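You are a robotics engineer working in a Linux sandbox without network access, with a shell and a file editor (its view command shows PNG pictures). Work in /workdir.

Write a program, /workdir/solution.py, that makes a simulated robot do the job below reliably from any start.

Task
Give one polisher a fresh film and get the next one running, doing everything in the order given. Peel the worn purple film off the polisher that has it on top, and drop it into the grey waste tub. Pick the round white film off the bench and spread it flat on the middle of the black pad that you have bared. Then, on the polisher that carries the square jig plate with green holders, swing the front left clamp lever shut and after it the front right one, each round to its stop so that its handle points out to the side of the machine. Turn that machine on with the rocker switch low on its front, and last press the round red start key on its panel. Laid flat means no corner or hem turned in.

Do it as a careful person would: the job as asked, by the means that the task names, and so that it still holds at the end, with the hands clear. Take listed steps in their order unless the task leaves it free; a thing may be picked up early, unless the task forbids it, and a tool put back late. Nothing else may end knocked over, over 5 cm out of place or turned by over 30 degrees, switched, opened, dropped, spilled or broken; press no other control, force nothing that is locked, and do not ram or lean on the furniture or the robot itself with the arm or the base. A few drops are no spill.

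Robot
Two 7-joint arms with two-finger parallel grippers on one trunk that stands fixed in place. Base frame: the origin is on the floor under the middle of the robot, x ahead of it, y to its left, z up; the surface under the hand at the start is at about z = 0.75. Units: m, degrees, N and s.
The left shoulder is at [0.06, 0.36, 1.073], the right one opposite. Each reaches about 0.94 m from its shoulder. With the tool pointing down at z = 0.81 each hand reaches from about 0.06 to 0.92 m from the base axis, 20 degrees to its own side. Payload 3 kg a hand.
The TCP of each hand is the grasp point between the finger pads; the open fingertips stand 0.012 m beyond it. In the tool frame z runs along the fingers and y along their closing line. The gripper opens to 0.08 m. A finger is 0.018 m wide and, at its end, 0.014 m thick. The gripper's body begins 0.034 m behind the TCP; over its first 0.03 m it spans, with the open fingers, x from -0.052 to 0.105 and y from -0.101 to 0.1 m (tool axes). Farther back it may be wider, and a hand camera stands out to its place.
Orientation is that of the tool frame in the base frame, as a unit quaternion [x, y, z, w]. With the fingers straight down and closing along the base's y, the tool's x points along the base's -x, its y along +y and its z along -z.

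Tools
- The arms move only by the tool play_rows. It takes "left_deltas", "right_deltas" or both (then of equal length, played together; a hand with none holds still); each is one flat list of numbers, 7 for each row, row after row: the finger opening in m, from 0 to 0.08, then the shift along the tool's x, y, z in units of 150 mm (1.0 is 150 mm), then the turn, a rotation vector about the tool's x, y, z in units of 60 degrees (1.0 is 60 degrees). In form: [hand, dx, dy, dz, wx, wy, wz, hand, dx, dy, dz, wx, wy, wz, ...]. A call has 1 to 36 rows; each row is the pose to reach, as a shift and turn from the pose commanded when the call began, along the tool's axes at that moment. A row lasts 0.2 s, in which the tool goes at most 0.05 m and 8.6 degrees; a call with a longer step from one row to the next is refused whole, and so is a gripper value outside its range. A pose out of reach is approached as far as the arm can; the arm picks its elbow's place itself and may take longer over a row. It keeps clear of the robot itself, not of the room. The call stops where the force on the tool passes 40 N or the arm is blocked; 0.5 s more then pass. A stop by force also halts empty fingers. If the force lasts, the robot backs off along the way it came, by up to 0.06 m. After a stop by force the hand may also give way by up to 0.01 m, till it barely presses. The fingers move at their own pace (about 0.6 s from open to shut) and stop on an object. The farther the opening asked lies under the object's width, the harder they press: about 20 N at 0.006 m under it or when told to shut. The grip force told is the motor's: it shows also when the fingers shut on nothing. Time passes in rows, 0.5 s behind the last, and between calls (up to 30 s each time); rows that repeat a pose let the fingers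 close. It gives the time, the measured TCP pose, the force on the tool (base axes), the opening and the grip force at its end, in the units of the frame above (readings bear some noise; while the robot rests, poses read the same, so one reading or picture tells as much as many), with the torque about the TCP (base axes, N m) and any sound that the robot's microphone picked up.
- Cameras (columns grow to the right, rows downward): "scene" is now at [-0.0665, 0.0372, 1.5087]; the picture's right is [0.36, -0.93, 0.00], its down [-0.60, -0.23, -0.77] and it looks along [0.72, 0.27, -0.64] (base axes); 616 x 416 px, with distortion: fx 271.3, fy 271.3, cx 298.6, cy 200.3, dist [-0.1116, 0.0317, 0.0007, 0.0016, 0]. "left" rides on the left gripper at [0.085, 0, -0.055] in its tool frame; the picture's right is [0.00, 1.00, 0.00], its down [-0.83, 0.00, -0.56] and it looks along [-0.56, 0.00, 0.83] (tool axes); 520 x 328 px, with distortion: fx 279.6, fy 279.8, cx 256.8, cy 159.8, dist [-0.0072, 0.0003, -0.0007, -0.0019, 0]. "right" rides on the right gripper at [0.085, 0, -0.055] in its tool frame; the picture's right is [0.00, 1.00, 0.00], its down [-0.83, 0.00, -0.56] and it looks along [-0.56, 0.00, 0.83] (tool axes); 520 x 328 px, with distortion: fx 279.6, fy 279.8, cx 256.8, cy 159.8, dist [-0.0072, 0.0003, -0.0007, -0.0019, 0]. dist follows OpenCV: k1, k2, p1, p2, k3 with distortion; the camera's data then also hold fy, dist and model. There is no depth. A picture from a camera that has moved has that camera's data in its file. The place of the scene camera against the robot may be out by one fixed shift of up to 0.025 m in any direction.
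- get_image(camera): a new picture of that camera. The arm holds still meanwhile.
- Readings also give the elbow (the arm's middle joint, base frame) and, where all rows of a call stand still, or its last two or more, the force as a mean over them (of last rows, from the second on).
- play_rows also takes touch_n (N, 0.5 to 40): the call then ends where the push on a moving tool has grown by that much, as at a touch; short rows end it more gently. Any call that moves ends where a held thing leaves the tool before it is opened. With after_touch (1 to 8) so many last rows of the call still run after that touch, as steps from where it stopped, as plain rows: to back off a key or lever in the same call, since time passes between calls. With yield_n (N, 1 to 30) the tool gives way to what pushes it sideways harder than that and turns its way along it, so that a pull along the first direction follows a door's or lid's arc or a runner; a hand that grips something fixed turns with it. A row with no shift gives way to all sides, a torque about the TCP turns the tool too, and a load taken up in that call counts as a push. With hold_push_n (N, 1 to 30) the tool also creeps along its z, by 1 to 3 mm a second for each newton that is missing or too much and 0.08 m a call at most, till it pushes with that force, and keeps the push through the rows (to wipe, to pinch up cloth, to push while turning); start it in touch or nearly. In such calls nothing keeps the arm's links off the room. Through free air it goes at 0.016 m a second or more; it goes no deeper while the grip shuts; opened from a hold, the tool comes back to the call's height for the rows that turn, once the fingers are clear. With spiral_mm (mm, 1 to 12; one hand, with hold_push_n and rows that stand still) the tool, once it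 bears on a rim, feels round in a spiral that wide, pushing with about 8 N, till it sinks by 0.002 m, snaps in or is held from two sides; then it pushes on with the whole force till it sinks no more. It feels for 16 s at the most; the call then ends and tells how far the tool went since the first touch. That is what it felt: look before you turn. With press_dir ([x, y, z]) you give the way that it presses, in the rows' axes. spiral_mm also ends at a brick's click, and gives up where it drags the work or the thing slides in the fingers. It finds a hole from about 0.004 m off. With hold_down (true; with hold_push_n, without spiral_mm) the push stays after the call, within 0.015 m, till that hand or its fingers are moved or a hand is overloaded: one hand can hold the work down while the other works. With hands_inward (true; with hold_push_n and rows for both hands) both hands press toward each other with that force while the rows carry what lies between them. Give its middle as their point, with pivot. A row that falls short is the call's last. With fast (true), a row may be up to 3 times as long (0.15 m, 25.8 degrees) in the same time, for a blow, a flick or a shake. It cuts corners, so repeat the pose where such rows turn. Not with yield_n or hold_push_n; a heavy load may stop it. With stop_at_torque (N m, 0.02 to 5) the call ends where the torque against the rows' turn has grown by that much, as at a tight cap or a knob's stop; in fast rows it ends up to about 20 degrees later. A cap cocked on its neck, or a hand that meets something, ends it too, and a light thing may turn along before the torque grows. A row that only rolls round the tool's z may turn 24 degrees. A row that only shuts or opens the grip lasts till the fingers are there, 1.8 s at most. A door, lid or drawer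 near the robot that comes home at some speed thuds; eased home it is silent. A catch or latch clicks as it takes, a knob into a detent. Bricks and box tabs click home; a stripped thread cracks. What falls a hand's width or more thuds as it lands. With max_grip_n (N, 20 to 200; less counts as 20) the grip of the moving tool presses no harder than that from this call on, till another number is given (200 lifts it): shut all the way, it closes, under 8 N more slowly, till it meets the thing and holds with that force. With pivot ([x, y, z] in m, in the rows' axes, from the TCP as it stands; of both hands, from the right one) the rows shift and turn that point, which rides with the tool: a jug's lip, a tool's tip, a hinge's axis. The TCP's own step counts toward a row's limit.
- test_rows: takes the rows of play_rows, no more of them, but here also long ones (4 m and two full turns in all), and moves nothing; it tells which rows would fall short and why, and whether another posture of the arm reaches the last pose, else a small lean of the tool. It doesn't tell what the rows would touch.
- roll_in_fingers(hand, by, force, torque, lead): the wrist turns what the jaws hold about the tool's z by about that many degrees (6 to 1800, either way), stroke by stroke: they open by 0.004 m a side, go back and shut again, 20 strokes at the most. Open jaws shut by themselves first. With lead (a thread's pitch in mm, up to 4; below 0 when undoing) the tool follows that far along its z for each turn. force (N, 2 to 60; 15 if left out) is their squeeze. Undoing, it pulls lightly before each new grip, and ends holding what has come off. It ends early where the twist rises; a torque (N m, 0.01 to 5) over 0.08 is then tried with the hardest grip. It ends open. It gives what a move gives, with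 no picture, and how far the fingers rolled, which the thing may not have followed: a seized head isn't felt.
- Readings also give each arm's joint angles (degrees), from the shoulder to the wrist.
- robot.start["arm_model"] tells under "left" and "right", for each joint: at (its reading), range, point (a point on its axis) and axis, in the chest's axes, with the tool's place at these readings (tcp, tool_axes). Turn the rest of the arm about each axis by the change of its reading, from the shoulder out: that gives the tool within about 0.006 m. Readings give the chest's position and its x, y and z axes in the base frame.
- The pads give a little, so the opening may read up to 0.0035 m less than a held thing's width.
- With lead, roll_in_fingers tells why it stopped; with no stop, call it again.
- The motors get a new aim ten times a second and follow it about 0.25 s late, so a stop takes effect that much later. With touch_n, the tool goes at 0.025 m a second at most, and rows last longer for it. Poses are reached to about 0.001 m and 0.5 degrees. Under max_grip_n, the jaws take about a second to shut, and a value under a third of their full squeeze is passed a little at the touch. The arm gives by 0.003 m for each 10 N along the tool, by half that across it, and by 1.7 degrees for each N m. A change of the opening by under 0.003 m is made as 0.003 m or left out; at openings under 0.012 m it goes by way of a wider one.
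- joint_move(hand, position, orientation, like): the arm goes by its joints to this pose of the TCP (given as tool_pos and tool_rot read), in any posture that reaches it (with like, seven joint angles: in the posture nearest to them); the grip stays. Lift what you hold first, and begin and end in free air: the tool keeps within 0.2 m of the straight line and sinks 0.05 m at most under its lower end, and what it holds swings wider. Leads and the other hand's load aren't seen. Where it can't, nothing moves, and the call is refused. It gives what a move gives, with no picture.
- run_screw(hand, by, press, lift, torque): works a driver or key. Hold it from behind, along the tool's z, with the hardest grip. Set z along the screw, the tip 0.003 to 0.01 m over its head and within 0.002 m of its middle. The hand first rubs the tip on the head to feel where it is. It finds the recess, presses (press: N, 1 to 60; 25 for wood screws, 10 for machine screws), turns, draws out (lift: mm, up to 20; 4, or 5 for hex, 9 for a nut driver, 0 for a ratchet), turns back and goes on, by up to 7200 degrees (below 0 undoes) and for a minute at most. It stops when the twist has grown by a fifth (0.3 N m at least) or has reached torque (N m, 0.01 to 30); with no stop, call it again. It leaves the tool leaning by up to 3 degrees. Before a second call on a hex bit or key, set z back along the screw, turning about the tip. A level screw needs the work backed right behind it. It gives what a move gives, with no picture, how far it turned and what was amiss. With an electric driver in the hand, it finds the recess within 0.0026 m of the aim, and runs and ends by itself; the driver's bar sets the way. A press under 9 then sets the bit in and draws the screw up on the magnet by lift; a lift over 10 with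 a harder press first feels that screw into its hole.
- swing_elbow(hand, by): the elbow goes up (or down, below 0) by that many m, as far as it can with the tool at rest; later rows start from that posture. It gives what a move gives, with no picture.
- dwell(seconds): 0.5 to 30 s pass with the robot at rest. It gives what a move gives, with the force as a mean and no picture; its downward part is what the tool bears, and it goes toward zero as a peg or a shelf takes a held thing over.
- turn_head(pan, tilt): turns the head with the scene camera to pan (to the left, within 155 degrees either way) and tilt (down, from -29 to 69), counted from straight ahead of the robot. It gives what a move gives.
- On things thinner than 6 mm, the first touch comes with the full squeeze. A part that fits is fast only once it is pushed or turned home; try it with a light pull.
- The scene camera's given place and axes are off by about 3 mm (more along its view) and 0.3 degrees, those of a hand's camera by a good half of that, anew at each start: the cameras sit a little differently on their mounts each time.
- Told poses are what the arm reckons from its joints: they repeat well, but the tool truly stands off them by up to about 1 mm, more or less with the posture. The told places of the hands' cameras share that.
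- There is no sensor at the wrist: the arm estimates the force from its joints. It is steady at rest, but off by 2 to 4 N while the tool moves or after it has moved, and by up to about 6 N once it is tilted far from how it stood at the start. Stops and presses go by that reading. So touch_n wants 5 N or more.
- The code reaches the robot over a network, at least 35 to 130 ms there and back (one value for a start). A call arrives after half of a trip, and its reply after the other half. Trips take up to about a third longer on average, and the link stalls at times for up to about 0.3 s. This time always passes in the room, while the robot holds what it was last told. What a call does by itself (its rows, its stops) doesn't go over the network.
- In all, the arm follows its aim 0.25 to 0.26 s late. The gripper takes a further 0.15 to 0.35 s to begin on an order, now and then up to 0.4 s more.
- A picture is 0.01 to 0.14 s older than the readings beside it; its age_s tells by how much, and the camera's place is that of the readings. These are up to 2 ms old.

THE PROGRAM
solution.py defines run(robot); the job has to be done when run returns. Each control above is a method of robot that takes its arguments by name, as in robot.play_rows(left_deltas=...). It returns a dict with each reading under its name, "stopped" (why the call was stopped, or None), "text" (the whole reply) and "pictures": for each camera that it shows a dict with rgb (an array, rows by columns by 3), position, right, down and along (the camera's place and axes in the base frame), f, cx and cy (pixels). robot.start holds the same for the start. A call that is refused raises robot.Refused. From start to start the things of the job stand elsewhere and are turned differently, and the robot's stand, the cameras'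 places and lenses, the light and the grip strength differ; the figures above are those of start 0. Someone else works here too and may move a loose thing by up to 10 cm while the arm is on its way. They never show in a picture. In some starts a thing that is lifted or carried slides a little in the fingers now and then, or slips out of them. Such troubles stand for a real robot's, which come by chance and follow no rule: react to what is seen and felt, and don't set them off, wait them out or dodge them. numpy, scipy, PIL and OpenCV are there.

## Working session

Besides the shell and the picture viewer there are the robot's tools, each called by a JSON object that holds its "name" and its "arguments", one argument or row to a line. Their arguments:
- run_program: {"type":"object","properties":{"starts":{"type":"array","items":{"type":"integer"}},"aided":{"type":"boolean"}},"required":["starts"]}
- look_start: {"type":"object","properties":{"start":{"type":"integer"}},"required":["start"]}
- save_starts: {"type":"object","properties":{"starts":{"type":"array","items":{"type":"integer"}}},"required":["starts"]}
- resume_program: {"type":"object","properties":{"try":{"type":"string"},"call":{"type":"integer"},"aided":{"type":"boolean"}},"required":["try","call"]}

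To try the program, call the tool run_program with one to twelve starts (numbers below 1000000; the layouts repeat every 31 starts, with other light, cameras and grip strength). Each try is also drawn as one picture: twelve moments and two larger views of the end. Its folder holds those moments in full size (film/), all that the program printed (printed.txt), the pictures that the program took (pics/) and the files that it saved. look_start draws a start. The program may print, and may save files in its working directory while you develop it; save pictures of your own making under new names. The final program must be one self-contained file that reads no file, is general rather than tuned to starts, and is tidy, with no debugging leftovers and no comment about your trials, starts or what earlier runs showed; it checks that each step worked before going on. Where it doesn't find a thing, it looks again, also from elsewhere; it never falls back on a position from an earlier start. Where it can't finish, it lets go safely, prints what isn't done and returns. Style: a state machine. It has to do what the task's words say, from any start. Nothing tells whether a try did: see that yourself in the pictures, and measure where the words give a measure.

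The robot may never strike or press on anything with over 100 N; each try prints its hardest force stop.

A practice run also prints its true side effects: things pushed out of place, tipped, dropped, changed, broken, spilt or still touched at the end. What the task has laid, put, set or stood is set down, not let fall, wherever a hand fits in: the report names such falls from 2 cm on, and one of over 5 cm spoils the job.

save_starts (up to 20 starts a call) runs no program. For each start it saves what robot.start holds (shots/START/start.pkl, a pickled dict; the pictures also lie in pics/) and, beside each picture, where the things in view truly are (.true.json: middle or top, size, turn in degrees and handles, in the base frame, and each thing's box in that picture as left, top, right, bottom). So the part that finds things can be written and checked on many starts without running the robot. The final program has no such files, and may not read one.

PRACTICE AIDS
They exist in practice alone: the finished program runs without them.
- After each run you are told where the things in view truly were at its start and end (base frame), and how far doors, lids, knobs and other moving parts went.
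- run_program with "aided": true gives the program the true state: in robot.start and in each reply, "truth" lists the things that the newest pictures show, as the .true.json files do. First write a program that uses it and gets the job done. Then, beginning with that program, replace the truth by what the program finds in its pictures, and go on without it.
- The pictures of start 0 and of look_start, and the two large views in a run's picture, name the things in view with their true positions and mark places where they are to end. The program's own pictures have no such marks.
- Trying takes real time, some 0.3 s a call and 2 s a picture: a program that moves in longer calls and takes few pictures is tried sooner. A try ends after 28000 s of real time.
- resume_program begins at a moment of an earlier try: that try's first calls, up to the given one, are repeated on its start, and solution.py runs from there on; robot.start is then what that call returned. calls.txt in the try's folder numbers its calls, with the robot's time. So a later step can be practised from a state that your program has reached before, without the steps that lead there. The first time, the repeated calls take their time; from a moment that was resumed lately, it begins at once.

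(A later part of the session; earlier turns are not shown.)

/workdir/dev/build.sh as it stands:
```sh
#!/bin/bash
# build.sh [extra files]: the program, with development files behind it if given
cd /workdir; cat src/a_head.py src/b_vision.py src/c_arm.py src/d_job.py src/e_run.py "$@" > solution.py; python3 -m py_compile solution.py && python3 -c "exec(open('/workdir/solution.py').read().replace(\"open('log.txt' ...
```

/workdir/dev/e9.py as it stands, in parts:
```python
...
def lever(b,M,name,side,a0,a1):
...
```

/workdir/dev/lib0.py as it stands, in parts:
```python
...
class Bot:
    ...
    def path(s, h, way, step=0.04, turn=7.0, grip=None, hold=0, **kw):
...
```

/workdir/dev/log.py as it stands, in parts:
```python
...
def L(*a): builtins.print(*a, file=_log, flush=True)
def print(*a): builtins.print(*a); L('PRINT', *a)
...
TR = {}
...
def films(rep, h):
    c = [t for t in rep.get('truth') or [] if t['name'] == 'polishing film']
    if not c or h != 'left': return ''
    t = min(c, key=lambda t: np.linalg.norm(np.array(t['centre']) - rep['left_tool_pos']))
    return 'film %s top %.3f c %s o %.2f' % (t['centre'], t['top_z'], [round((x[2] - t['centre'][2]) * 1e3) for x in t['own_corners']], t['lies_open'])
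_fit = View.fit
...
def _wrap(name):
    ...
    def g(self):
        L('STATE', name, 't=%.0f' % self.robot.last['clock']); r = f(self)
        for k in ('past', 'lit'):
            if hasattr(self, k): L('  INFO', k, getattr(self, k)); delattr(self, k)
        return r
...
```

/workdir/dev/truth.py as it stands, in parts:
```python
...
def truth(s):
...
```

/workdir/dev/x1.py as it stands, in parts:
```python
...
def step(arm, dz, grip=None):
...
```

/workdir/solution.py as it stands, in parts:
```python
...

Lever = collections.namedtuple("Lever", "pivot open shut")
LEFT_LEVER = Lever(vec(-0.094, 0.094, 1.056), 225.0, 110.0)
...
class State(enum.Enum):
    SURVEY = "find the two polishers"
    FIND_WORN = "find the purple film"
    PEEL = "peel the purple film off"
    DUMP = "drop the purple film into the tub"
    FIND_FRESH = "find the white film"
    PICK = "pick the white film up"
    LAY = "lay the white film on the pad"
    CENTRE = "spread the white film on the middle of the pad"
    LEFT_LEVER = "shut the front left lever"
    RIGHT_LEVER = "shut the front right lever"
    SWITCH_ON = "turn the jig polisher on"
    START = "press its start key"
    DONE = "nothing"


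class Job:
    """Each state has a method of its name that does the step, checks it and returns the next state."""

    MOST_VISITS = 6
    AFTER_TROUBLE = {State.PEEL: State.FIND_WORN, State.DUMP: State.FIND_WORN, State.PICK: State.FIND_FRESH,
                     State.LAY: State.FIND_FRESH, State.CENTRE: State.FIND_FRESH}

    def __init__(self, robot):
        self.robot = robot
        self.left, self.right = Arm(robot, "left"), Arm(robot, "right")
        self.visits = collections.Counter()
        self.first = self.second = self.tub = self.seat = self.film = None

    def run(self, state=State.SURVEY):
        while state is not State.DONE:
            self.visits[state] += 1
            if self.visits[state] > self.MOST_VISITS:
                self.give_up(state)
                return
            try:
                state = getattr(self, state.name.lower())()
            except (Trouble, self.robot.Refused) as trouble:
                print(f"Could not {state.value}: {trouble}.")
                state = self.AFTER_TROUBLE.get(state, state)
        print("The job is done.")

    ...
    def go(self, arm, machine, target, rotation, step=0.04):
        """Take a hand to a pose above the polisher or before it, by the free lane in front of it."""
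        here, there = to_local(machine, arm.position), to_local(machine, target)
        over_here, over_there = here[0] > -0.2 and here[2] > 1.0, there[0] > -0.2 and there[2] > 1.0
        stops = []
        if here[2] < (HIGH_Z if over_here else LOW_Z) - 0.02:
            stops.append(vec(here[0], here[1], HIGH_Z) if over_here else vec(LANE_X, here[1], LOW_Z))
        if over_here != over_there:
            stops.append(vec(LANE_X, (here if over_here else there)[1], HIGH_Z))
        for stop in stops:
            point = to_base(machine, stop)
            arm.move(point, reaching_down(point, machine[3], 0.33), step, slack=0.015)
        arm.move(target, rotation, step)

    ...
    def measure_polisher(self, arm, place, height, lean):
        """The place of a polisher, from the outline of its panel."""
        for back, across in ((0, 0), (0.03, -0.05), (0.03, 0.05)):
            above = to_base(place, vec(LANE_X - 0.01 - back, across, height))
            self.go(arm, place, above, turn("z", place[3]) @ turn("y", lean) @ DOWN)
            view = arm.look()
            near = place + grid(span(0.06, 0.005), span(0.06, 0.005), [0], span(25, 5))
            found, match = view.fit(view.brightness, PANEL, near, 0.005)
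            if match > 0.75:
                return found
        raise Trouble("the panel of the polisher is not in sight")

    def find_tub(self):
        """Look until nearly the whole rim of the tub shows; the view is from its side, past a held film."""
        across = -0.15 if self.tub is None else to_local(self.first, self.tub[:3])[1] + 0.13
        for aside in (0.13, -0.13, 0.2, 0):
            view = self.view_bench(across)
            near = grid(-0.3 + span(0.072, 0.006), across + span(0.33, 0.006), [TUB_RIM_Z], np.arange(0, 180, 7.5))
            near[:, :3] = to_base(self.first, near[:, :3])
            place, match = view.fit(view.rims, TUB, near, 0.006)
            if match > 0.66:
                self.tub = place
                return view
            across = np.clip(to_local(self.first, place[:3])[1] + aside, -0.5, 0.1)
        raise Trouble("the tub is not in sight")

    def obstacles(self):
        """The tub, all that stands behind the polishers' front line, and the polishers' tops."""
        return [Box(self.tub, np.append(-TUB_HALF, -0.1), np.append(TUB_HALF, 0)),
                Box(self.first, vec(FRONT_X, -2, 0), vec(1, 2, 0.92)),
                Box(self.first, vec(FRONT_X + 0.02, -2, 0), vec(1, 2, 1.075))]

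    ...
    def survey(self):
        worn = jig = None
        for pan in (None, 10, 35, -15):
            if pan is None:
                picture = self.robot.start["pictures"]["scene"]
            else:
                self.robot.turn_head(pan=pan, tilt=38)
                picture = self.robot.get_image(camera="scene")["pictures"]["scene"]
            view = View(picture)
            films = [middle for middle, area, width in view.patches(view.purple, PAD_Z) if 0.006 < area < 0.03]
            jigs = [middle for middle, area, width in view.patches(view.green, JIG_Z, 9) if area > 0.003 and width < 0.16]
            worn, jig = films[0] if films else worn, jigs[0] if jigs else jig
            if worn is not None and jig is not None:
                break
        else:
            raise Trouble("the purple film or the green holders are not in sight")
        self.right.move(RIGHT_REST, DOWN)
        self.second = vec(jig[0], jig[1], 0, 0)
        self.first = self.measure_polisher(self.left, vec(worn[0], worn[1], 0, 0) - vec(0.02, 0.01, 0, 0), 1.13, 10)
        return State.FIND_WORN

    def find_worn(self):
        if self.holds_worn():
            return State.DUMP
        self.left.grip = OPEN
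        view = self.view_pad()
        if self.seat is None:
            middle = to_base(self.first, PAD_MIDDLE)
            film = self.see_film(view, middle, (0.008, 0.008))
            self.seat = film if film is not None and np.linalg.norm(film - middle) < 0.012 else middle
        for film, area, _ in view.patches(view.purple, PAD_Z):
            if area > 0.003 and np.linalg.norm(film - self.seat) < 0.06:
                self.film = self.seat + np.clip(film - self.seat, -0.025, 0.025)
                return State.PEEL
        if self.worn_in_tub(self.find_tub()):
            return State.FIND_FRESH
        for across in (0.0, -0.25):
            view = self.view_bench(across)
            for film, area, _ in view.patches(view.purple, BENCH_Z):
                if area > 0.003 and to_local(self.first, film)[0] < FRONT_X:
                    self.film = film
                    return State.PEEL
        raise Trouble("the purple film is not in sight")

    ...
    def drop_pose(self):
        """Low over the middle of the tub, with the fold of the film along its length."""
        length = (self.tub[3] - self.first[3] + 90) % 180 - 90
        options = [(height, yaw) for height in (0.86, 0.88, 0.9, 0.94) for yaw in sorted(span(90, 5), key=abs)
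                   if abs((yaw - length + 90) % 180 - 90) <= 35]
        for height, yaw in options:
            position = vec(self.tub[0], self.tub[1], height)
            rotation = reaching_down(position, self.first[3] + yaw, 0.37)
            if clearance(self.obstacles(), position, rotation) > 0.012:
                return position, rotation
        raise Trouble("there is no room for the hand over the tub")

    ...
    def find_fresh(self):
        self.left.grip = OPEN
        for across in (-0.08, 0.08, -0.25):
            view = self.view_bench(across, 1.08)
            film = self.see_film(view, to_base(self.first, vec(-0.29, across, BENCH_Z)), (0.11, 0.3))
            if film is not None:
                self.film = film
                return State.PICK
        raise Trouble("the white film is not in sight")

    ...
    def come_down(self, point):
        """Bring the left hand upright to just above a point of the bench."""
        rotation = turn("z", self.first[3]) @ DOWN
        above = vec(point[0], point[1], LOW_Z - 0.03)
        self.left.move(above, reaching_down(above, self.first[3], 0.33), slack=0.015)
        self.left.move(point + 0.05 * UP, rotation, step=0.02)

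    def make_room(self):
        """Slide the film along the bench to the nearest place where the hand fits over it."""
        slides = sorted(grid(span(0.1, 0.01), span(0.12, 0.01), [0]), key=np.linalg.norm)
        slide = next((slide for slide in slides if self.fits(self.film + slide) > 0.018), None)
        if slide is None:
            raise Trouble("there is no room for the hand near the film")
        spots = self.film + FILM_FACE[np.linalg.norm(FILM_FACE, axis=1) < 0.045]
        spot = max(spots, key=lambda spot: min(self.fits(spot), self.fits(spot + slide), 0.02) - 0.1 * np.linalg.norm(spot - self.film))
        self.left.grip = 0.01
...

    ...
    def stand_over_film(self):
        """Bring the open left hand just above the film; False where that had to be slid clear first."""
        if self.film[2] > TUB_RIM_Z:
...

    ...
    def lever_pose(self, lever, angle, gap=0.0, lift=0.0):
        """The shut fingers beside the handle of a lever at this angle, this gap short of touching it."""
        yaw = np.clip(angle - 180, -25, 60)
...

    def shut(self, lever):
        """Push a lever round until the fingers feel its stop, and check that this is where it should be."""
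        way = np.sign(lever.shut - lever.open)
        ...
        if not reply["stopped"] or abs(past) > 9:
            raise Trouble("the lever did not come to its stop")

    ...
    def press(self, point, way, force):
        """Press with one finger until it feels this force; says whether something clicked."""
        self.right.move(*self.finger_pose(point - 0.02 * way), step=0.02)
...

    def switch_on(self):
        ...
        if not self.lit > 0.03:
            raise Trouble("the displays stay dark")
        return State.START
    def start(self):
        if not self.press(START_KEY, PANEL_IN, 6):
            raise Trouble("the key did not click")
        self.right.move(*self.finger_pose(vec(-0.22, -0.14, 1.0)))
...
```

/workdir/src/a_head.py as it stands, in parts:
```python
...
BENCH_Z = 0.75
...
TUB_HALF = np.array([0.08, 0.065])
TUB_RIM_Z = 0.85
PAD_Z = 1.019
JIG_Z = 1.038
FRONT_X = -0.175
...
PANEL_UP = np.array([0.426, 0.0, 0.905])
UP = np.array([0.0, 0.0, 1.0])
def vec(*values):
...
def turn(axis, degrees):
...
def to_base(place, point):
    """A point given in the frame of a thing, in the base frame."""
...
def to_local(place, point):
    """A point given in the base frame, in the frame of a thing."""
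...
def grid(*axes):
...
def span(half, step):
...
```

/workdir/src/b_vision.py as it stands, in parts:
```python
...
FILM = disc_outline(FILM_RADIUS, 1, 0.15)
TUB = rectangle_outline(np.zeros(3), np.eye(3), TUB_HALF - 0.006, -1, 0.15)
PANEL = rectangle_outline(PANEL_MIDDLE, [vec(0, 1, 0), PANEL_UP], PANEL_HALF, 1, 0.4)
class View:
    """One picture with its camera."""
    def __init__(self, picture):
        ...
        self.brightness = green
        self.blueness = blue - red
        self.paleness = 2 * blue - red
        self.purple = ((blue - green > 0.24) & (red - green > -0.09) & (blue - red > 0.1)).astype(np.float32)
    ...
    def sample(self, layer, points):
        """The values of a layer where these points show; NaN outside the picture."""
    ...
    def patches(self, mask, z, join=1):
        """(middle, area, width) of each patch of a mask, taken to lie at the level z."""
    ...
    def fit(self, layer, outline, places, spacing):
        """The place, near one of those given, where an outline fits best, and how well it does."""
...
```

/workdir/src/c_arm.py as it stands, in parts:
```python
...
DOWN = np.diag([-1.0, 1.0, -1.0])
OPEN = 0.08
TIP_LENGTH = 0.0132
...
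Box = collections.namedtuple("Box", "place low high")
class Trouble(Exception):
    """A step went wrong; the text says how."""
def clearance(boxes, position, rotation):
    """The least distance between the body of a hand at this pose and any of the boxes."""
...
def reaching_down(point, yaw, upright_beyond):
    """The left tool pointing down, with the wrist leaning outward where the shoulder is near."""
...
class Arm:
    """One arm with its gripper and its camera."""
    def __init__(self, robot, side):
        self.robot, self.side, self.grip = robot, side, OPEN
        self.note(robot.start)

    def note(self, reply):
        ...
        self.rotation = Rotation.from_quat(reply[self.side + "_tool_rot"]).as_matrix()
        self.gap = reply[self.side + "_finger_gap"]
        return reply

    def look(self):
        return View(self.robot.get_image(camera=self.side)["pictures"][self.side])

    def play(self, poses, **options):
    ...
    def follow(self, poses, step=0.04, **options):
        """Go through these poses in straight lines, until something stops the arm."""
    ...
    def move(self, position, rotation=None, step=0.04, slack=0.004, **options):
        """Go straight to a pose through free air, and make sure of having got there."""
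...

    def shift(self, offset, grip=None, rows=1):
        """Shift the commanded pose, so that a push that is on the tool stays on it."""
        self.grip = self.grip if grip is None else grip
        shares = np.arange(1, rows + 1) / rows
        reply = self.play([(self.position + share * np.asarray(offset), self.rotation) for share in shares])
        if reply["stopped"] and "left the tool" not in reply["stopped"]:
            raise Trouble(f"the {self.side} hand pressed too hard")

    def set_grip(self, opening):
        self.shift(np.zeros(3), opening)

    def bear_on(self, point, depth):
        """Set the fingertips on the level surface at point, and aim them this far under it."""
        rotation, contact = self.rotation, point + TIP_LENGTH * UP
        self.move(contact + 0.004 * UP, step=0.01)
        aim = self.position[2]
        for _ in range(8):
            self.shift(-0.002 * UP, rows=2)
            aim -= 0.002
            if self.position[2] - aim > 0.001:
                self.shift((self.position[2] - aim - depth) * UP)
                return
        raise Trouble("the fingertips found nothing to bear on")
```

```bash
cd /workdir; for s in 22 2 30; do echo == $s; sed -n '/^PRE/,$p' runs/019_start$s/log.txt | sed -E 's/F \[[^]]*\] g [0-9.]+ //; s/ film .*//' | cut -c1-150; done
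```

```text
== 22
PRE [27.9, -36.3, 11.5, 142.7, 7.1, 73.1, 35.1] [-0.0558, -0.4032, 1.3758]
SWING [-41.0, -76.6, 50.7, 137.3, 51.0, 104.3, -8.3] [-0.1211, -0.118, 1.197] 137.3, 51.0, 104.3, -8.3] right_elbow: [-0.1211, -0.118, 1.197] chest po
   11 r n4  [0.3401, -0.0386, 1.135] q [-38, -80, 56, 132, 58, 97, 1]    
   12 r n5  [0.3444, -0.0388, 0.9799] q [-14, -60, 83, 157, 69, 29, 5]    
   13 image right
  FIT PANEL [ 0.5585 -0.022   0.     -1.1318] match 0.99 err [-2.6  1.5]
   14 r n5  [0.3777, -0.1187, 0.8883] q [-32, -52, 100, 158, 115, 21, -46]    
   15 r n3  [0.354, -0.1527, 0.8304] q [-34, -60, 112, 161, 134, 27, -53]    
   16 r n3  [0.3607, -0.1518, 0.7903] q [-39, -67, 119, 157, 142, 30, -55]    
ELBOW [-0.132, -0.11, 1.159]
   17 r n3  [0.3544, -0.1516, 0.8309] q [-34, -61, 111, 161, 134, 27, -53]    
   18 r n3  [0.3778, -0.1195, 0.8875] q [-32, -52, 100, 158, 115, 21, -46]    
   19 r n5  [0.3437, -0.0385, 0.9796] q [-13, -57, 83, 158, 65, 27, 7]    
   20 r n5  [0.3406, -0.0383, 1.1357] q [-18, -54, 54, 135, 38, 75, 16]    
   21 r n15 [0.4221, -0.5493, 1.251] q [-35, -26, 6, 118, 2, 87, -30]    
   22 l n16 [0.3391, -0.0386, 1.1355] q [-5, -30, 55, 127, 19, 65, 39]   
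   23 l n5  [0.3454, -0.0388, 0.98] q [-19, -39, 84, 147, 17, 23, 55]   
   24 image left
  FIT PANEL [ 0.5605 -0.0196  0.     -0.6381] match 1.00 err [-0.1  2.6]
   25 l n5  [0.3698, -0.1173, 0.8867] q [-48, -45, 114, 132, 19, 19, 62]   
   26 l n3  [0.3467, -0.1501, 0.8312] q [-52, -52, 122, 125, 22, 19, 66]   
   27 l n3  [0.3527, -0.1517, 0.7908] q [-57, -56, 127, 123, 24, 15, 67]   
ELBOW [-0.0418, 0.0791, 1.2051]
   28 l n3  [0.3475, -0.1501, 0.8304] q [-52, -52, 122, 125, 23, 18, 66]   
   29 l n3  [0.37, -0.118, 0.8881] q [-48, -46, 113, 131, 21, 19, 61]   
   30 l n5  [0.3445, -0.0393, 0.9796] q [-19, -40, 84, 147, 17, 24, 56]   
   31 l n5  [0.3401, -0.0382, 1.1351] q [-4, -29, 54, 127, 18, 64, 39]   
== 2
PRE [17.9, -34.3, 11.1, 141.5, 6.7, 72.4, 25.1] [-0.051, -0.3789, 1.3799]
SWING [-53.5, -76.9, 51.8, 135.9, 52.4, 104.8, -19.1] [-0.0638, -0.0827, 1.1938]  52.4, 104.8, -19.1] right_elbow: [-0.0638, -0.0827, 1.1938] chest po
   11 r n4  [0.3887, -0.0872, 1.1357] q [-49, -82, 55, 133, 61, 99, -9]    
   12 r n5  [0.3939, -0.0877, 0.9805] q [-26, -81, 84, 157, 89, 49, -14]    
   13 image right
  FIT PANEL [ 0.6062 -0.0713  0.     -0.85  ] match 0.99 err [-4.6  1.5]
   14 r n5  [0.4266, -0.1681, 0.8869] q [-39, -80, 100, 160, 120, 50, -45]    
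   15 r n3  [0.4038, -0.2008, 0.8311] q [-39, -80, 111, 163, 136, 49, -51]    
   16 r n3  [0.4089, -0.2007, 0.7903] q [-44, -81, 118, 159, 143, 47, -54]    
ELBOW [-0.1179, -0.086, 1.0789]
   17 r n3  [0.4034, -0.2005, 0.8307] q [-40, -78, 111, 163, 135, 47, -52]    
   18 r n3  [0.4266, -0.1677, 0.8875] q [-39, -77, 99, 160, 120, 48, -46]    
   19 r n5  [0.3927, -0.0879, 0.9806] q [-25, -77, 84, 157, 88, 46, -14]    
   20 r n5  [0.3893, -0.0867, 1.1351] q [-37, -66, 56, 135, 50, 83, 0]    
   21 r n13 [0.4201, -0.5502, 1.2507] q [-62, -30, 25, 118, 12, 89, -39]    
   22 l n15 [0.3908, -0.0874, 1.1367] q [5, -6, 49, 115, -3, 62, 55]   
   23 l n5  [0.3936, -0.0873, 0.9799] q [5, 7, 53, 131, -60, 42, 106]   
   24 image left
  FIT PANEL [ 0.6104 -0.0691  0.     -0.0878] match 1.00 err [0.3 1.7]
   25 l n5  [0.4183, -0.1663, 0.8869] q [20, 35, 45, 112, -78, 55, 118]   
   26 l n3  [0.3954, -0.1995, 0.8313] q [54, 35, 10, 107, -65, 41, 118]   
   27 l n3  [0.4019, -0.1993, 0.7898] q [66, 40, -4, 105, -60, 34, 118]   
ELBOW [0.1732, 0.1161, 1.2579]
   28 l n3  [0.3959, -0.199, 0.8313] q [66, 35, -3, 108, -57, 36, 115]   
   29 l n3  [0.4183, -0.1661, 0.8874] q [62, 26, -3, 115, -56, 35, 110]   
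   30 l n5  [0.3938, -0.0878, 0.98] q [60, 4, -2, 131, -53, 38, 103]   
   31 l n5  [0.3884, -0.0871, 1.1357] q [58, -4, -2, 115, -9, 63, 60]   
== 30
PRE [11.7, -12.2, 4.5, 122.7, 1.1, 69.5, 15.8] [0.072, -0.3508, 1.399]
SWING [-82.5, -69.9, 63.2, 117.1, 59.3, 102.6, -28.0] [0.096, -0.0691, 1.2171] , 102.6, -28.0] right_elbow: [0.096, -0.0691, 1.2171] chest position: [
    9 r n3  [0.5391, -0.1396, 1.1351] q [-75, -75, 63, 117, 67, 96, -19]    
   10 r n5  [0.5444, -0.1404, 0.9797] q [-59, -82, 86, 141, 101, 55, -35]    
   11 image right
  FIT PANEL [ 0.7601 -0.1234  0.     -1.3581] match 0.99 err [-1.1  0.7]
   12 r n5  [0.5775, -0.2201, 0.8874] q [-74, -82, 97, 141, 121, 58, -60]    
   13 r n3  [0.5548, -0.2528, 0.8309] q [-76, -80, 105, 144, 131, 56, -69]    
   14 r n3  [0.5597, -0.2526, 0.7906] q [-79, -82, 110, 140, 136, 54, -71]    
ELBOW [0.079, -0.0341, 1.0861]
   15 r n3  [0.5542, -0.2525, 0.8302] q [-76, -79, 105, 143, 131, 55, -70]    
   16 r n3  [0.578, -0.2204, 0.8878] q [-74, -78, 98, 140, 120, 55, -62]    
   17 r n5  [0.544, -0.14, 0.9807] q [-59, -76, 86, 141, 99, 51, -36]    
   18 r n5  [0.5396, -0.1407, 1.1348] q [-69, -64, 66, 118, 59, 86, -15]    
   19 r n13 [0.4195, -0.5493, 1.2521] q [-88, -40, 41, 117, 25, 94, -52]    
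   20 l n15 [0.541, -0.139, 1.1336] q [28, 22, 24, 82, -17, 71, 55]   
   21 l n5  [0.5447, -0.1402, 0.9799] q [38, 24, 12, 105, -54, 40, 90]   
   22 image left
  FIT PANEL [ 0.7584 -0.1204  0.     -0.3691] match 1.00 err [-1.9  1. ]
   23 l n5  [0.5696, -0.2181, 0.8869] q [45, 45, 9, 83, -56, 44, 94]   
   24 l n3  [0.5477, -0.2522, 0.8316] q [49, 54, 8, 76, -56, 44, 98]   
   25 l n3  [0.5519, -0.2522, 0.7899] q [49, 59, 7, 73, -58, 42, 99]   
ELBOW [0.2538, 0.114, 1.1629]
   26 l n3  [0.5472, -0.2507, 0.8308] q [49, 54, 8, 76, -56, 44, 98]   
   27 l n3  [0.5696, -0.22, 0.888] q [44, 46, 10, 82, -56, 44, 94]   
   28 l n5  [0.5446, -0.1393, 0.9795] q [38, 24, 12, 105, -54, 40, 91]   
   29 l n5  [0.5393, -0.14, 1.1358] q [29, 22, 23, 82, -17, 71, 55]   
```

```bash
cd /workdir && cat > dev/t23.py <<'E'
import sys; sys.path.insert(0,'dev')
from truth import truth
for f in 'a_head b_vision c_arm'.split(): exec(open(f'src/{f}.py').read())
def fp(second,point,yaw,lean=35):
    R=turn('z',second[3]+yaw)@turn('y',-lean)@DOWN
    return to_base(second,point)-R@vec(-0.009,0.046,0.012),R
for s in range(31):
    T=truth(s); seat=T['purple']['centre']; t=T['waste water tub']
    second=vec(seat[0]-0.001,seat[1]-0.4915,0,-0.9); tub=Box(vec(*t['centre'][:2],0.85,t['yaw']),np.append(-TUB_HALF,-0.1),np.append(TUB_HALF,0))
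    r=[[round(1e3*clearance([tub],*fp(second,p,yaw))) for p in (vec(-0.175,-0.089,0.786),vec(-0.195,-0.089,0.786),vec(-0.2,-0.089,0.83),vec(-0.21,-0.08,0.88),vec(-0.18,-0.056,0.883))] for yaw in (0,10,20)]
    if min(map(min,r))<60: print(s,r)
E
python3 dev/t23.py
```

```text
6 [[10, 3, 8, 44, 34], [21, 14, 16, 44, 47], [33, 27, 26, 46, 47]]
```

```bash
cd /workdir && cp -r src src_v1 && python3 - <<'E'
import re
p='src/b_vision.py'; s=open(p).read()
s=s.replace("        self.blueness = blue - red\n",""); open(p,'w').write(s)
p='src/c_arm.py'; s=open(p).read()
i=s.index("    def shift(self")
s=s[:i]+'''    def shift(self, offset, grip=None, rows=1):
        """Shift the commanded pose, so that a push that is on the tool stays on it."""
        self.grip = self.grip if grip is None else grip
        self.play([(self.position + share * offset, self.rotation) for share in np.arange(1, rows + 1) / rows])

    def set_grip(self, opening):
        self.shift(np.zeros(3), opening)

    def bear_on(self, point, force):
        """Set the fingertips on the level surface at point, a millimetre at a time, until they press this hard."""
        self.move(point + (TIP_LENGTH + 0.004) * UP, step=0.01, touch_n=15)
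        least = np.inf
        for _ in range(16):
            reply = self.play([(self.position - 0.001 * UP, self.rotation)] * 3)
            if reply["stopped"]:
                return
            push = reply[self.side + "_mean force"][2]
            least = min(least, push)
            if push - least > force:
                return
        raise Trouble("the fingertips found nothing to bear on")


'''
s=s.replace('''        self.robot, self.side, self.grip = robot, side, OPEN
''','''        self.robot, self.side, self.grip, self.clicks = robot, side, OPEN, 0
''').replace('''        self.gap = reply[self.side + "_finger_gap"]
''','''        self.gap = reply[self.side + "_finger_gap"]
        self.clicks += "click" in reply["text"]
''')
open(p,'w').write(s)
E
cat > src/d_job.py <<'E'
# ---------------------------------------------------------------- the job

# The free lane in front of the polishers, and heights that clear their clamps and the tub.
LANE_X = -0.228
HIGH_Z = 1.135
LOW_Z = 0.93
RIGHT_REST = vec(0.42, -0.55, 1.25)

# Parts of a polisher in its own frame; a lever's angles are those of its handle.
Lever = collections.namedtuple("Lever", "pivot open shut")
LEFT_LEVER = Lever(vec(-0.094, 0.094, 1.056), 225.0, 110.0)
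RIGHT_LEVER = Lever(vec(-0.094, -0.094, 1.056), 163.5, 278.5)
PAD_MIDDLE = vec(0.007, 0.003, PAD_Z)
ROCKER = vec(FRONT_X, -0.086, 0.786)
START_KEY = vec(-0.151, -0.056, 0.87)
PANEL_IN = vec(0.905, 0, -0.426)
DISPLAYS = np.array([START_KEY + vec(0, 0.055 + across, 0) + up * PANEL_UP
                     for across, up in grid(span(0.054, 0.001), np.arange(0.029, 0.049, 0.001))])

# In the tool's frame: the edge of the finger that presses, and where a pinched film shows.
PRESSING_EDGE = vec(-0.009, 0.045, 0.012)
AHEAD_OF_FINGERS = grid(np.linspace(0.016, 0.024, 5), span(0.006, 0.002), [0.005])


class State(enum.Enum):
    SURVEY = "find the two polishers"
    FIND_WORN = "find the purple film"
    PEEL = "peel the purple film off"
    DUMP = "drop the purple film into the tub"
    FIND_FRESH = "find the white film"
    PICK = "pick the white film up"
    LAY = "lay the white film on the pad"
    CENTRE = "spread the white film on the middle of the pad"
    LEFT_LEVER = "shut the front left lever"
    RIGHT_LEVER = "shut the front right lever"
    SWITCH_ON = "turn the jig polisher on"
    START = "press its start key"
    DONE = "nothing"


class Job:
    """Each state has a method of its name that does the step, checks it and returns the next state.

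    The left hand works the films, the rocker and the key; the right hand works the levers.
    A step that runs into trouble is tried again, from a new look where it needs one.
    """

    MOST_VISITS = 8
    AFTER_TROUBLE = {State.PEEL: State.FIND_WORN, State.PICK: State.FIND_FRESH}
    CARRYING = (State.DUMP, State.LAY)

    def __init__(self, robot):
        self.robot = robot
        self.left, self.right = Arm(robot, "left"), Arm(robot, "right")
        self.visits = collections.Counter()
        self.first = self.second = self.tub = self.seat = self.film = None

    def run(self, state=State.SURVEY):
        while state is not State.DONE and self.visits[state] < self.MOST_VISITS:
            self.visits[state] += 1
            try:
                state = getattr(self, state.name.lower())()
            except (Trouble, self.robot.Refused) as trouble:
                print(f"Could not {state.value}: {trouble}.")
                state = self.AFTER_TROUBLE.get(state, state)
        self.let_go(state)
        steps = list(State)
        undone = "; ".join(step.value for step in steps[steps.index(state):-1])
        print(f"Not done: {undone}." if undone else "The job is done.")

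    def let_go(self, state):
        """Leave a film that is still in the hand on the pad, and take both hands clear."""
        try:
            if state in self.CARRYING:
                self.set_on_pad()
            if self.first is not None:
                self.park_right()
                self.park_left()
        except (Trouble, self.robot.Refused) as trouble:
            print(f"Could not take the hands clear: {trouble}.")

    # -- ways

    def upright(self, machine):
        return turn("z", machine[3]) @ DOWN

    def go(self, arm, machine, target, rotation, step=0.04):
        """Take a hand to a pose above the polisher or before it, by the free lane in front of it."""
        here, there = to_local(machine, arm.position), to_local(machine, target)
        over_here, over_there = here[0] > -0.2 and here[2] > 1.0, there[0] > -0.2 and there[2] > 1.0
        stops = []
        if here[2] < (HIGH_Z if over_here else LOW_Z) - 0.02:
            stops.append(vec(here[0], here[1], HIGH_Z) if over_here else vec(LANE_X, here[1], LOW_Z))
        if over_here != over_there:
            stops.append(vec(LANE_X, (here if over_here else there)[1], HIGH_Z))
        for stop in stops:
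            point = to_base(machine, stop)
            arm.move(point, reaching_down(point, machine[3], 0.33), step, slack=0.015)
        arm.move(target, rotation, step)

    def park_left(self):
        self.left.grip = OPEN
        self.go(self.left, self.first, to_base(self.first, vec(LANE_X, -0.05, 1.2)), DOWN)

    def park_right(self):
        self.go(self.right, self.second, RIGHT_REST, DOWN)

    def obstacles(self):
        """The tub, all that stands behind the polishers' front line, and the polishers' tops."""
        return [Box(self.tub, np.append(-TUB_HALF, -0.1), np.append(TUB_HALF, 0)),
                Box(self.first, vec(FRONT_X, -2, 0), vec(1, 2, 0.92)),
                Box(self.first, vec(FRONT_X + 0.02, -2, 0), vec(1, 2, 1.075))]

    def room_over(self, point):
        """The room that the upright hand has around it with its fingertips at this point."""
        return clearance(self.obstacles(), point + TIP_LENGTH * UP, self.upright(self.first))

    # -- views

    def view_pad(self):
        self.go(self.left, self.first, to_base(self.first, PAD_MIDDLE + vec(-0.03, 0, 0.125)), self.upright(self.first))
        return self.left.look()

    def view_bench(self, across, height=1.12):
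        above = to_base(self.first, vec(LANE_X, across, height))
        self.go(self.left, self.first, above, turn("z", self.first[3]) @ turn("y", 20) @ DOWN)
        return self.left.look()

    def view_panel(self):
        """Face the panel of the jig polisher with the left hand, and measure its place anew."""
        before = to_base(self.second, vec(-0.215, -0.02, 0.98))
        self.go(self.left, self.second, before, turn("z", self.second[3] + 5) @ turn("y", -35) @ DOWN)
        view = self.left.look()
        place, match = view.fit(view.brightness, PANEL, self.second + grid(span(0.015, 0.005), span(0.015, 0.005), [0], [0]), 0.005)
        if match < 0.6:
            raise Trouble("the panel of the polisher is not in sight")
        self.second = place
        return view

    def measure_polisher(self, arm, place, height, lean):
        """The place of a polisher, from the outline of its panel."""
        for back, across in ((0, 0), (0.03, -0.05), (0.03, 0.05)):
            above = to_base(place, vec(LANE_X - 0.01 - back, across, height))
            self.go(arm, place, above, turn("z", place[3]) @ turn("y", lean) @ DOWN)
            view = arm.look()
            near = place + grid(span(0.06, 0.005), span(0.06, 0.005), [0], span(25, 5))
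            found, match = view.fit(view.brightness, PANEL, near, 0.005)
            if match > 0.75:
                return found
        raise Trouble("the panel of the polisher is not in sight")

    def find_tub(self):
        """Look until nearly the whole rim of the tub shows; the view is from its side, past a held film."""
        across = -0.15 if self.tub is None else to_local(self.first, self.tub[:3])[1] + 0.13
        for aside in (0.13, -0.13, 0.2, 0):
            view = self.view_bench(across)
            near = grid(-0.3 + span(0.072, 0.006), across + span(0.33, 0.006), [TUB_RIM_Z], np.arange(0, 180, 7.5))
            near[:, :3] = to_base(self.first, near[:, :3])
            place, match = view.fit(view.rims, TUB, near, 0.006)
            if match > 0.66:
                self.tub = place
                return view
            across = np.clip(to_local(self.first, place[:3])[1] + aside, -0.5, 0.1)
        raise Trouble("the tub is not in sight")

    def see_film(self, view, middle, half, least=0.55):
        """The middle of a film that lies flat within this much of a point, or None."""
        near = np.append(middle, 0) + grid(span(half[0], 0.008), span(half[1], 0.008), [0], [0])
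        place, match = view.fit(view.paleness, FILM, near, 0.008)
        return place[:3] if match > least else None

    def shows_worn_held(self, view):
        return view.sample(view.purple, self.left.position + AHEAD_OF_FINGERS @ self.left.rotation.T).mean() > 0.3

    def shows_worn_in_tub(self, view):
        points = grid(span(0.16, 0.004), span(0.16, 0.004), [0])
        purple = np.nan_to_num(view.sample(view.purple, to_base(self.tub, points))) > 0.5
        inside = (np.abs(points[:, :2]) < TUB_HALF + 0.003).all(axis=1)
        return purple[inside].sum() > 100 and purple[~inside].sum() < 20

    # -- handling a film

    def come_down(self, point):
        """Bring the left hand upright to just above a point of the bench."""
        above = vec(point[0], point[1], LOW_Z - 0.03)
        self.go(self.left, self.first, above, reaching_down(above, self.first[3], 0.33))
        self.left.move(point + 0.05 * UP, self.upright(self.first), step=0.02)

    def slide(self, spot, offset):
        """Drag the film that lies under the fingertips."""
        self.left.bear_on(spot, 3)
        self.left.shift(offset, rows=int(np.linalg.norm(offset) / 0.004) + 2)
        self.left.shift(0.03 * UP, rows=4)

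    def make_room(self):
        """Slide the film along the bench to the nearest place where the hand fits over it."""
        slides = sorted(grid(span(0.1, 0.01), span(0.12, 0.01), [0]), key=np.linalg.norm)
        slide = next((slide for slide in slides if self.room_over(self.film + slide) > 0.018), None)
        if slide is None:
            raise Trouble("there is no room for the hand near the film")

        def merit(spot):
            return min(self.room_over(spot), self.room_over(spot + slide), 0.02) - 0.1 * np.linalg.norm(spot - self.film)

        offsets = grid(span(0.04, 0.01), span(0.04, 0.01), [0])
        spot = max(self.film + offsets[np.linalg.norm(offsets, axis=1) < 0.045], key=merit)
        self.left.grip = 0.01
        self.come_down(spot)
        self.slide(spot, slide)

    def stand_over_film(self):
        """Bring the open left hand just above the film; False where that had to be slid clear first."""
        if self.film[2] > TUB_RIM_Z:
            self.left.move(self.film + 0.05 * UP)
        elif self.room_over(self.film) > 0.01:
            self.come_down(self.film)
        else:
            self.make_room()
            return False
        return True

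    def drop_pose(self):
        """Low over the middle of the tub, with the fold of the film along its length."""
        length = (self.tub[3] - self.first[3] + 90) % 180 - 90
        options = [(height, yaw) for height in (0.86, 0.88, 0.9, 0.94) for yaw in sorted(span(90, 5), key=abs)
                   if abs((yaw - length + 90) % 180 - 90) <= 35]
        for height, yaw in options:
            position = vec(self.tub[0], self.tub[1], height)
            rotation = reaching_down(position, self.first[3] + yaw, 0.37)
            if clearance(self.obstacles(), position, rotation) > 0.012:
                return position, rotation
        raise Trouble("there is no room for the hand over the tub")

    def set_on_pad(self):
        """Lower the held film until its flaps touch the pad, and let it spring open there."""
        self.go(self.left, self.first, vec(self.seat[0], self.seat[1], HIGH_Z), self.upright(self.first), 0.025)
        self.left.move(self.seat + 0.047 * UP, step=0.012)
        self.left.set_grip(0.05)
        self.left.set_grip(OPEN)

    # -- working a lever, the rocker and the key

    def lever_pose(self, lever, angle, gap=0.0, lift=0.0):
        """The shut fingers beside the handle of a lever at this angle, this gap short of touching it."""
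        yaw = np.clip(angle - 180, -25, 60)
        along = turn("z", angle) @ vec(1, 0, 0)
        onward = np.sign(lever.shut - lever.open) * np.cross(UP, along)
        thickness = 0.009 + np.abs(onward @ turn("z", yaw)) @ vec(0.009, 0.015, 0)
        point = lever.pivot + 0.042 * along - (thickness + gap) * onward + lift * UP
        return to_base(self.second, point), turn("z", self.second[3] + yaw) @ DOWN

    def shut(self, lever):
        """Push a lever round until the fingers feel its stop, and check that this is where it should be."""
        way = np.sign(lever.shut - lever.open)

        def pose(past, gap=0.0):
            return self.lever_pose(lever, lever.shut + past * way, gap)

        self.right.grip = 0.0
        self.go(self.right, self.second, *self.lever_pose(lever, lever.open, 0.009, 0.07))
        self.right.move(*self.lever_pose(lever, lever.open, 0.009), step=0.015, touch_n=12)
        reply = self.right.follow([pose(past) for past in np.linspace(-abs(lever.shut - lever.open), -15, 13)])
        if not reply["stopped"]:
            reply = self.right.follow([pose(past) for past in span(15, 5)], touch_n=10)
        past = min(np.arange(-115, 30), key=lambda past: np.linalg.norm(pose(past)[0] - self.right.position))
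        self.right.move(*pose(past, 0.007), step=0.01)
        self.right.move(self.right.position + 0.07 * UP, step=0.02)
        if not reply["stopped"] or abs(past) > 9:
            raise Trouble("the lever did not come to its stop")

    def finger_pose(self, point, yaw):
        """The leaning left hand with the edge of one finger at this point of the jig polisher."""
        rotation = turn("z", self.second[3] + yaw) @ turn("y", -35) @ DOWN
        return to_base(self.second, point) - rotation @ PRESSING_EDGE, rotation

    def press(self, point, way, force):
        """Press with one finger until it feels this force; says whether something clicked."""
        ready, before = point - 0.02 * way, vec(-0.21, -0.07, 0.89)
        yaw = max((10, 15, 20, 25), key=lambda yaw: min(clearance(self.obstacles()[:1], *self.finger_pose(ready, yaw)), 0.025))
        self.left.move(*self.finger_pose(before, yaw))
        self.left.move(*self.finger_pose(ready, yaw), step=0.02)
        clicks = self.left.clicks
        self.left.follow([self.finger_pose(point + 0.012 * way, yaw)], 0.004, touch_n=force)
        self.left.move(*self.finger_pose(ready, yaw), step=0.02)
        self.left.move(*self.finger_pose(before + 0.03 * UP, yaw))
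        return self.left.clicks > clicks

    # -- states

    def survey(self):
        worn = jig = None
        for pan in (None, 10, 35, -15):
            if pan is None and self.visits[State.SURVEY] == 1:
                picture = self.robot.start["pictures"]["scene"]
            else:
                self.robot.turn_head(pan=pan or 20, tilt=38)
                picture = self.robot.get_image(camera="scene")["pictures"]["scene"]
            view = View(picture)
            films = [middle for middle, area, _ in view.patches(view.purple, PAD_Z) if 0.006 < area < 0.03]
            jigs = [middle for middle, area, width in view.patches(view.green, JIG_Z, 9) if area > 0.003 and width < 0.16]
            worn, jig = films[0] if films else worn, jigs[0] if jigs else jig
            self.right.move(RIGHT_REST, DOWN)
            if worn is not None and jig is not None:
                self.second = vec(jig[0], jig[1], 0, 0)
                self.first = self.measure_polisher(self.left, vec(worn[0] - 0.02, worn[1] - 0.01, 0, 0), 1.13, 10)
                return State.FIND_WORN
            self.left.move(RIGHT_REST * vec(1, -1.3, 1), DOWN)
        raise Trouble("the purple film or the green holders are not in sight")

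    def find_worn(self):
        self.left.grip = OPEN
        view = self.view_pad()
        if self.seat is None:
            middle = to_base(self.first, PAD_MIDDLE)
            film = self.see_film(view, middle, (0.008, 0.008))
            self.seat = film if film is not None and np.linalg.norm(film - middle) < 0.012 else middle
        for film, area, _ in view.patches(view.purple, PAD_Z):
            if area > 0.003 and np.linalg.norm(film - self.seat) < 0.06:
                self.film = self.seat + np.clip(film - self.seat, -0.025, 0.025)
                return State.PEEL
        if self.shows_worn_in_tub(self.find_tub()):
            return State.FIND_FRESH
        for across in (0.0, -0.25):
            view = self.view_bench(across)
            for film, area, _ in view.patches(view.purple, BENCH_Z):
                if area > 0.003 and to_local(self.first, film)[0] < FRONT_X:
                    self.film = film
                    return State.PEEL
        raise Trouble("the purple film is not in sight")

    def peel(self):
        """Gather the film into a fold between the fingertips, pinch that and lift it off."""
        if not self.stand_over_film():
            return State.FIND_WORN
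        self.left.bear_on(self.film, 6)
        self.left.set_grip(0.04)
        self.left.set_grip(0.0)
        self.left.shift(0.01 * UP, rows=2)
        self.left.move(self.film + 0.05 * UP, step=0.012)
        return State.DUMP if self.shows_worn_held(self.left.look()) else State.FIND_WORN

    def dump(self):
        self.find_tub()
        position, rotation = self.drop_pose()
        self.left.move(position + 0.15 * UP, rotation, slack=0.015)
        view = self.left.look()
        if not self.shows_worn_held(view):
            return State.FIND_WORN
        self.rim = view.match(view.rims, TUB, self.tub + grid([0, 0.02], [0, 0.03], [0], [0]), 0.004)
        self.left.move(position, rotation, step=0.025)
        self.left.set_grip(OPEN)
        self.left.move(position + 0.15 * UP, rotation, slack=0.015)
        return State.FIND_FRESH if self.shows_worn_in_tub(self.find_tub()) else State.FIND_WORN

    def find_fresh(self):
        self.left.grip = OPEN
        for across in (-0.08, 0.08, -0.25):
            view = self.view_bench(across, 1.08)
            self.film = self.see_film(view, to_base(self.first, vec(-0.29, across, BENCH_Z)), (0.11, 0.3))
            if self.film is not None:
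                return State.PICK
        if self.see_film(self.view_pad(), self.seat, (0.056, 0.056)) is not None:
            return State.CENTRE
        raise Trouble("the white film is not in sight")

    def pick(self):
        """Gather the film into an arch wide enough not to crease it, which holds by its own spring."""
        if not self.stand_over_film():
            return State.FIND_FRESH
        film = self.see_film(self.left.look(), self.film, (0.024, 0.024), 0.35)
        if film is None or self.room_over(film) < 0.005:
            return State.FIND_FRESH
        self.left.bear_on(film, 3.5)
        for opening in (0.068, 0.056, 0.043):
            self.left.set_grip(opening)
        self.left.shift(0.006 * UP, 0.032)
        self.left.move(film + 0.05 * UP, step=0.01)
        left_behind = self.see_film(self.left.look(), film, (0.024, 0.024)) is not None
        return State.FIND_FRESH if left_behind else State.LAY

    def lay(self):
        self.set_on_pad()
        return State.CENTRE

    def centre(self):
        film = self.see_film(self.view_pad(), self.seat, (0.056, 0.056))
        if film is None:
            return State.FIND_FRESH
        if np.linalg.norm(film - self.seat) > 0.002 + 0.001 * self.visits[State.CENTRE]:
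            spot = (film + self.seat) / 2
            self.left.grip = 0.06
            self.left.move(spot + 0.05 * UP)
            self.slide(spot, self.seat - film)
            return State.CENTRE
        self.park_left()
        return State.LEFT_LEVER

    def left_lever(self):
        self.second = self.measure_polisher(self.right, self.second, 1.08, 0)
        self.shut(LEFT_LEVER)
        return State.RIGHT_LEVER

    def right_lever(self):
        self.shut(RIGHT_LEVER)
        return State.SWITCH_ON

    def switch_on(self):
        self.park_right()
        self.go(self.left, self.second, to_base(self.second, vec(-0.22, -0.02, HIGH_Z)), turn("y", -10) @ DOWN)
        self.view_panel()
        self.press(ROCKER, vec(1, 0, 0), 7 + self.visits[State.SWITCH_ON])
        view = self.view_panel()
        self.lit = np.nanmean(view.sample(view.red, to_base(self.second, DISPLAYS)))
        if not self.lit > 0.03:
            raise Trouble("the displays stay dark")
        return State.START

    def start(self):
        if not self.press(START_KEY, PANEL_IN, 5 + self.visits[State.START]):
            self.view_panel()
            raise Trouble("the key did not click")
        return State.DONE


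E
sed -i "s/for k in ('past', 'lit')/for k in ('rim', 'lit')/" dev/log.py
cat > dev/x3.py <<'E'
def white():
    t = max((t for t in TR['now'] if t['name'] == 'polishing film'), key=lambda t: t['centre'][2])
    return 'c %s top %.0f corners %s' % (t['centre'], (t['top_z'] - PAD_Z) * 1e3, [round((c[2] - PAD_Z) * 1e3) for c in t['own_corners']])
_c = Job.centre
def centre(self):
    r = _c(self)
    if r is State.LEFT_LEVER and self.visits['spread'] == 0:
        self.visits['spread'] = 1; a = self.left; self.view_pad(); L('X before', white())
        for yaw in (0, 60):
            a.grip = 0.012; a.move(self.seat + 0.12 * UP, turn('z', yaw) @ DOWN); a.move(self.seat + 0.05 * UP); a.bear_on(self.seat, 2.5)
            for g in (0.035, 0.058, 0.08): a.set_grip(g)
            a.shift(0.03 * UP, rows=4); a.move(self.seat + 0.12 * UP); self.view_pad(); L('X spread', yaw, white())
        return State.CENTRE
    return r
Job.centre = centre
_s = Job.start
def start(self):
    r = _s(self)
    for n in range(3):
        self.view_panel(); rep = self.robot.dwell(seconds=1); L('X text', rep['text'][-150:].replace('\n', ' | '))
    return r
Job.start = start
E
dev/build.sh dev/log.py dev/x3.py
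```

```text
built
```

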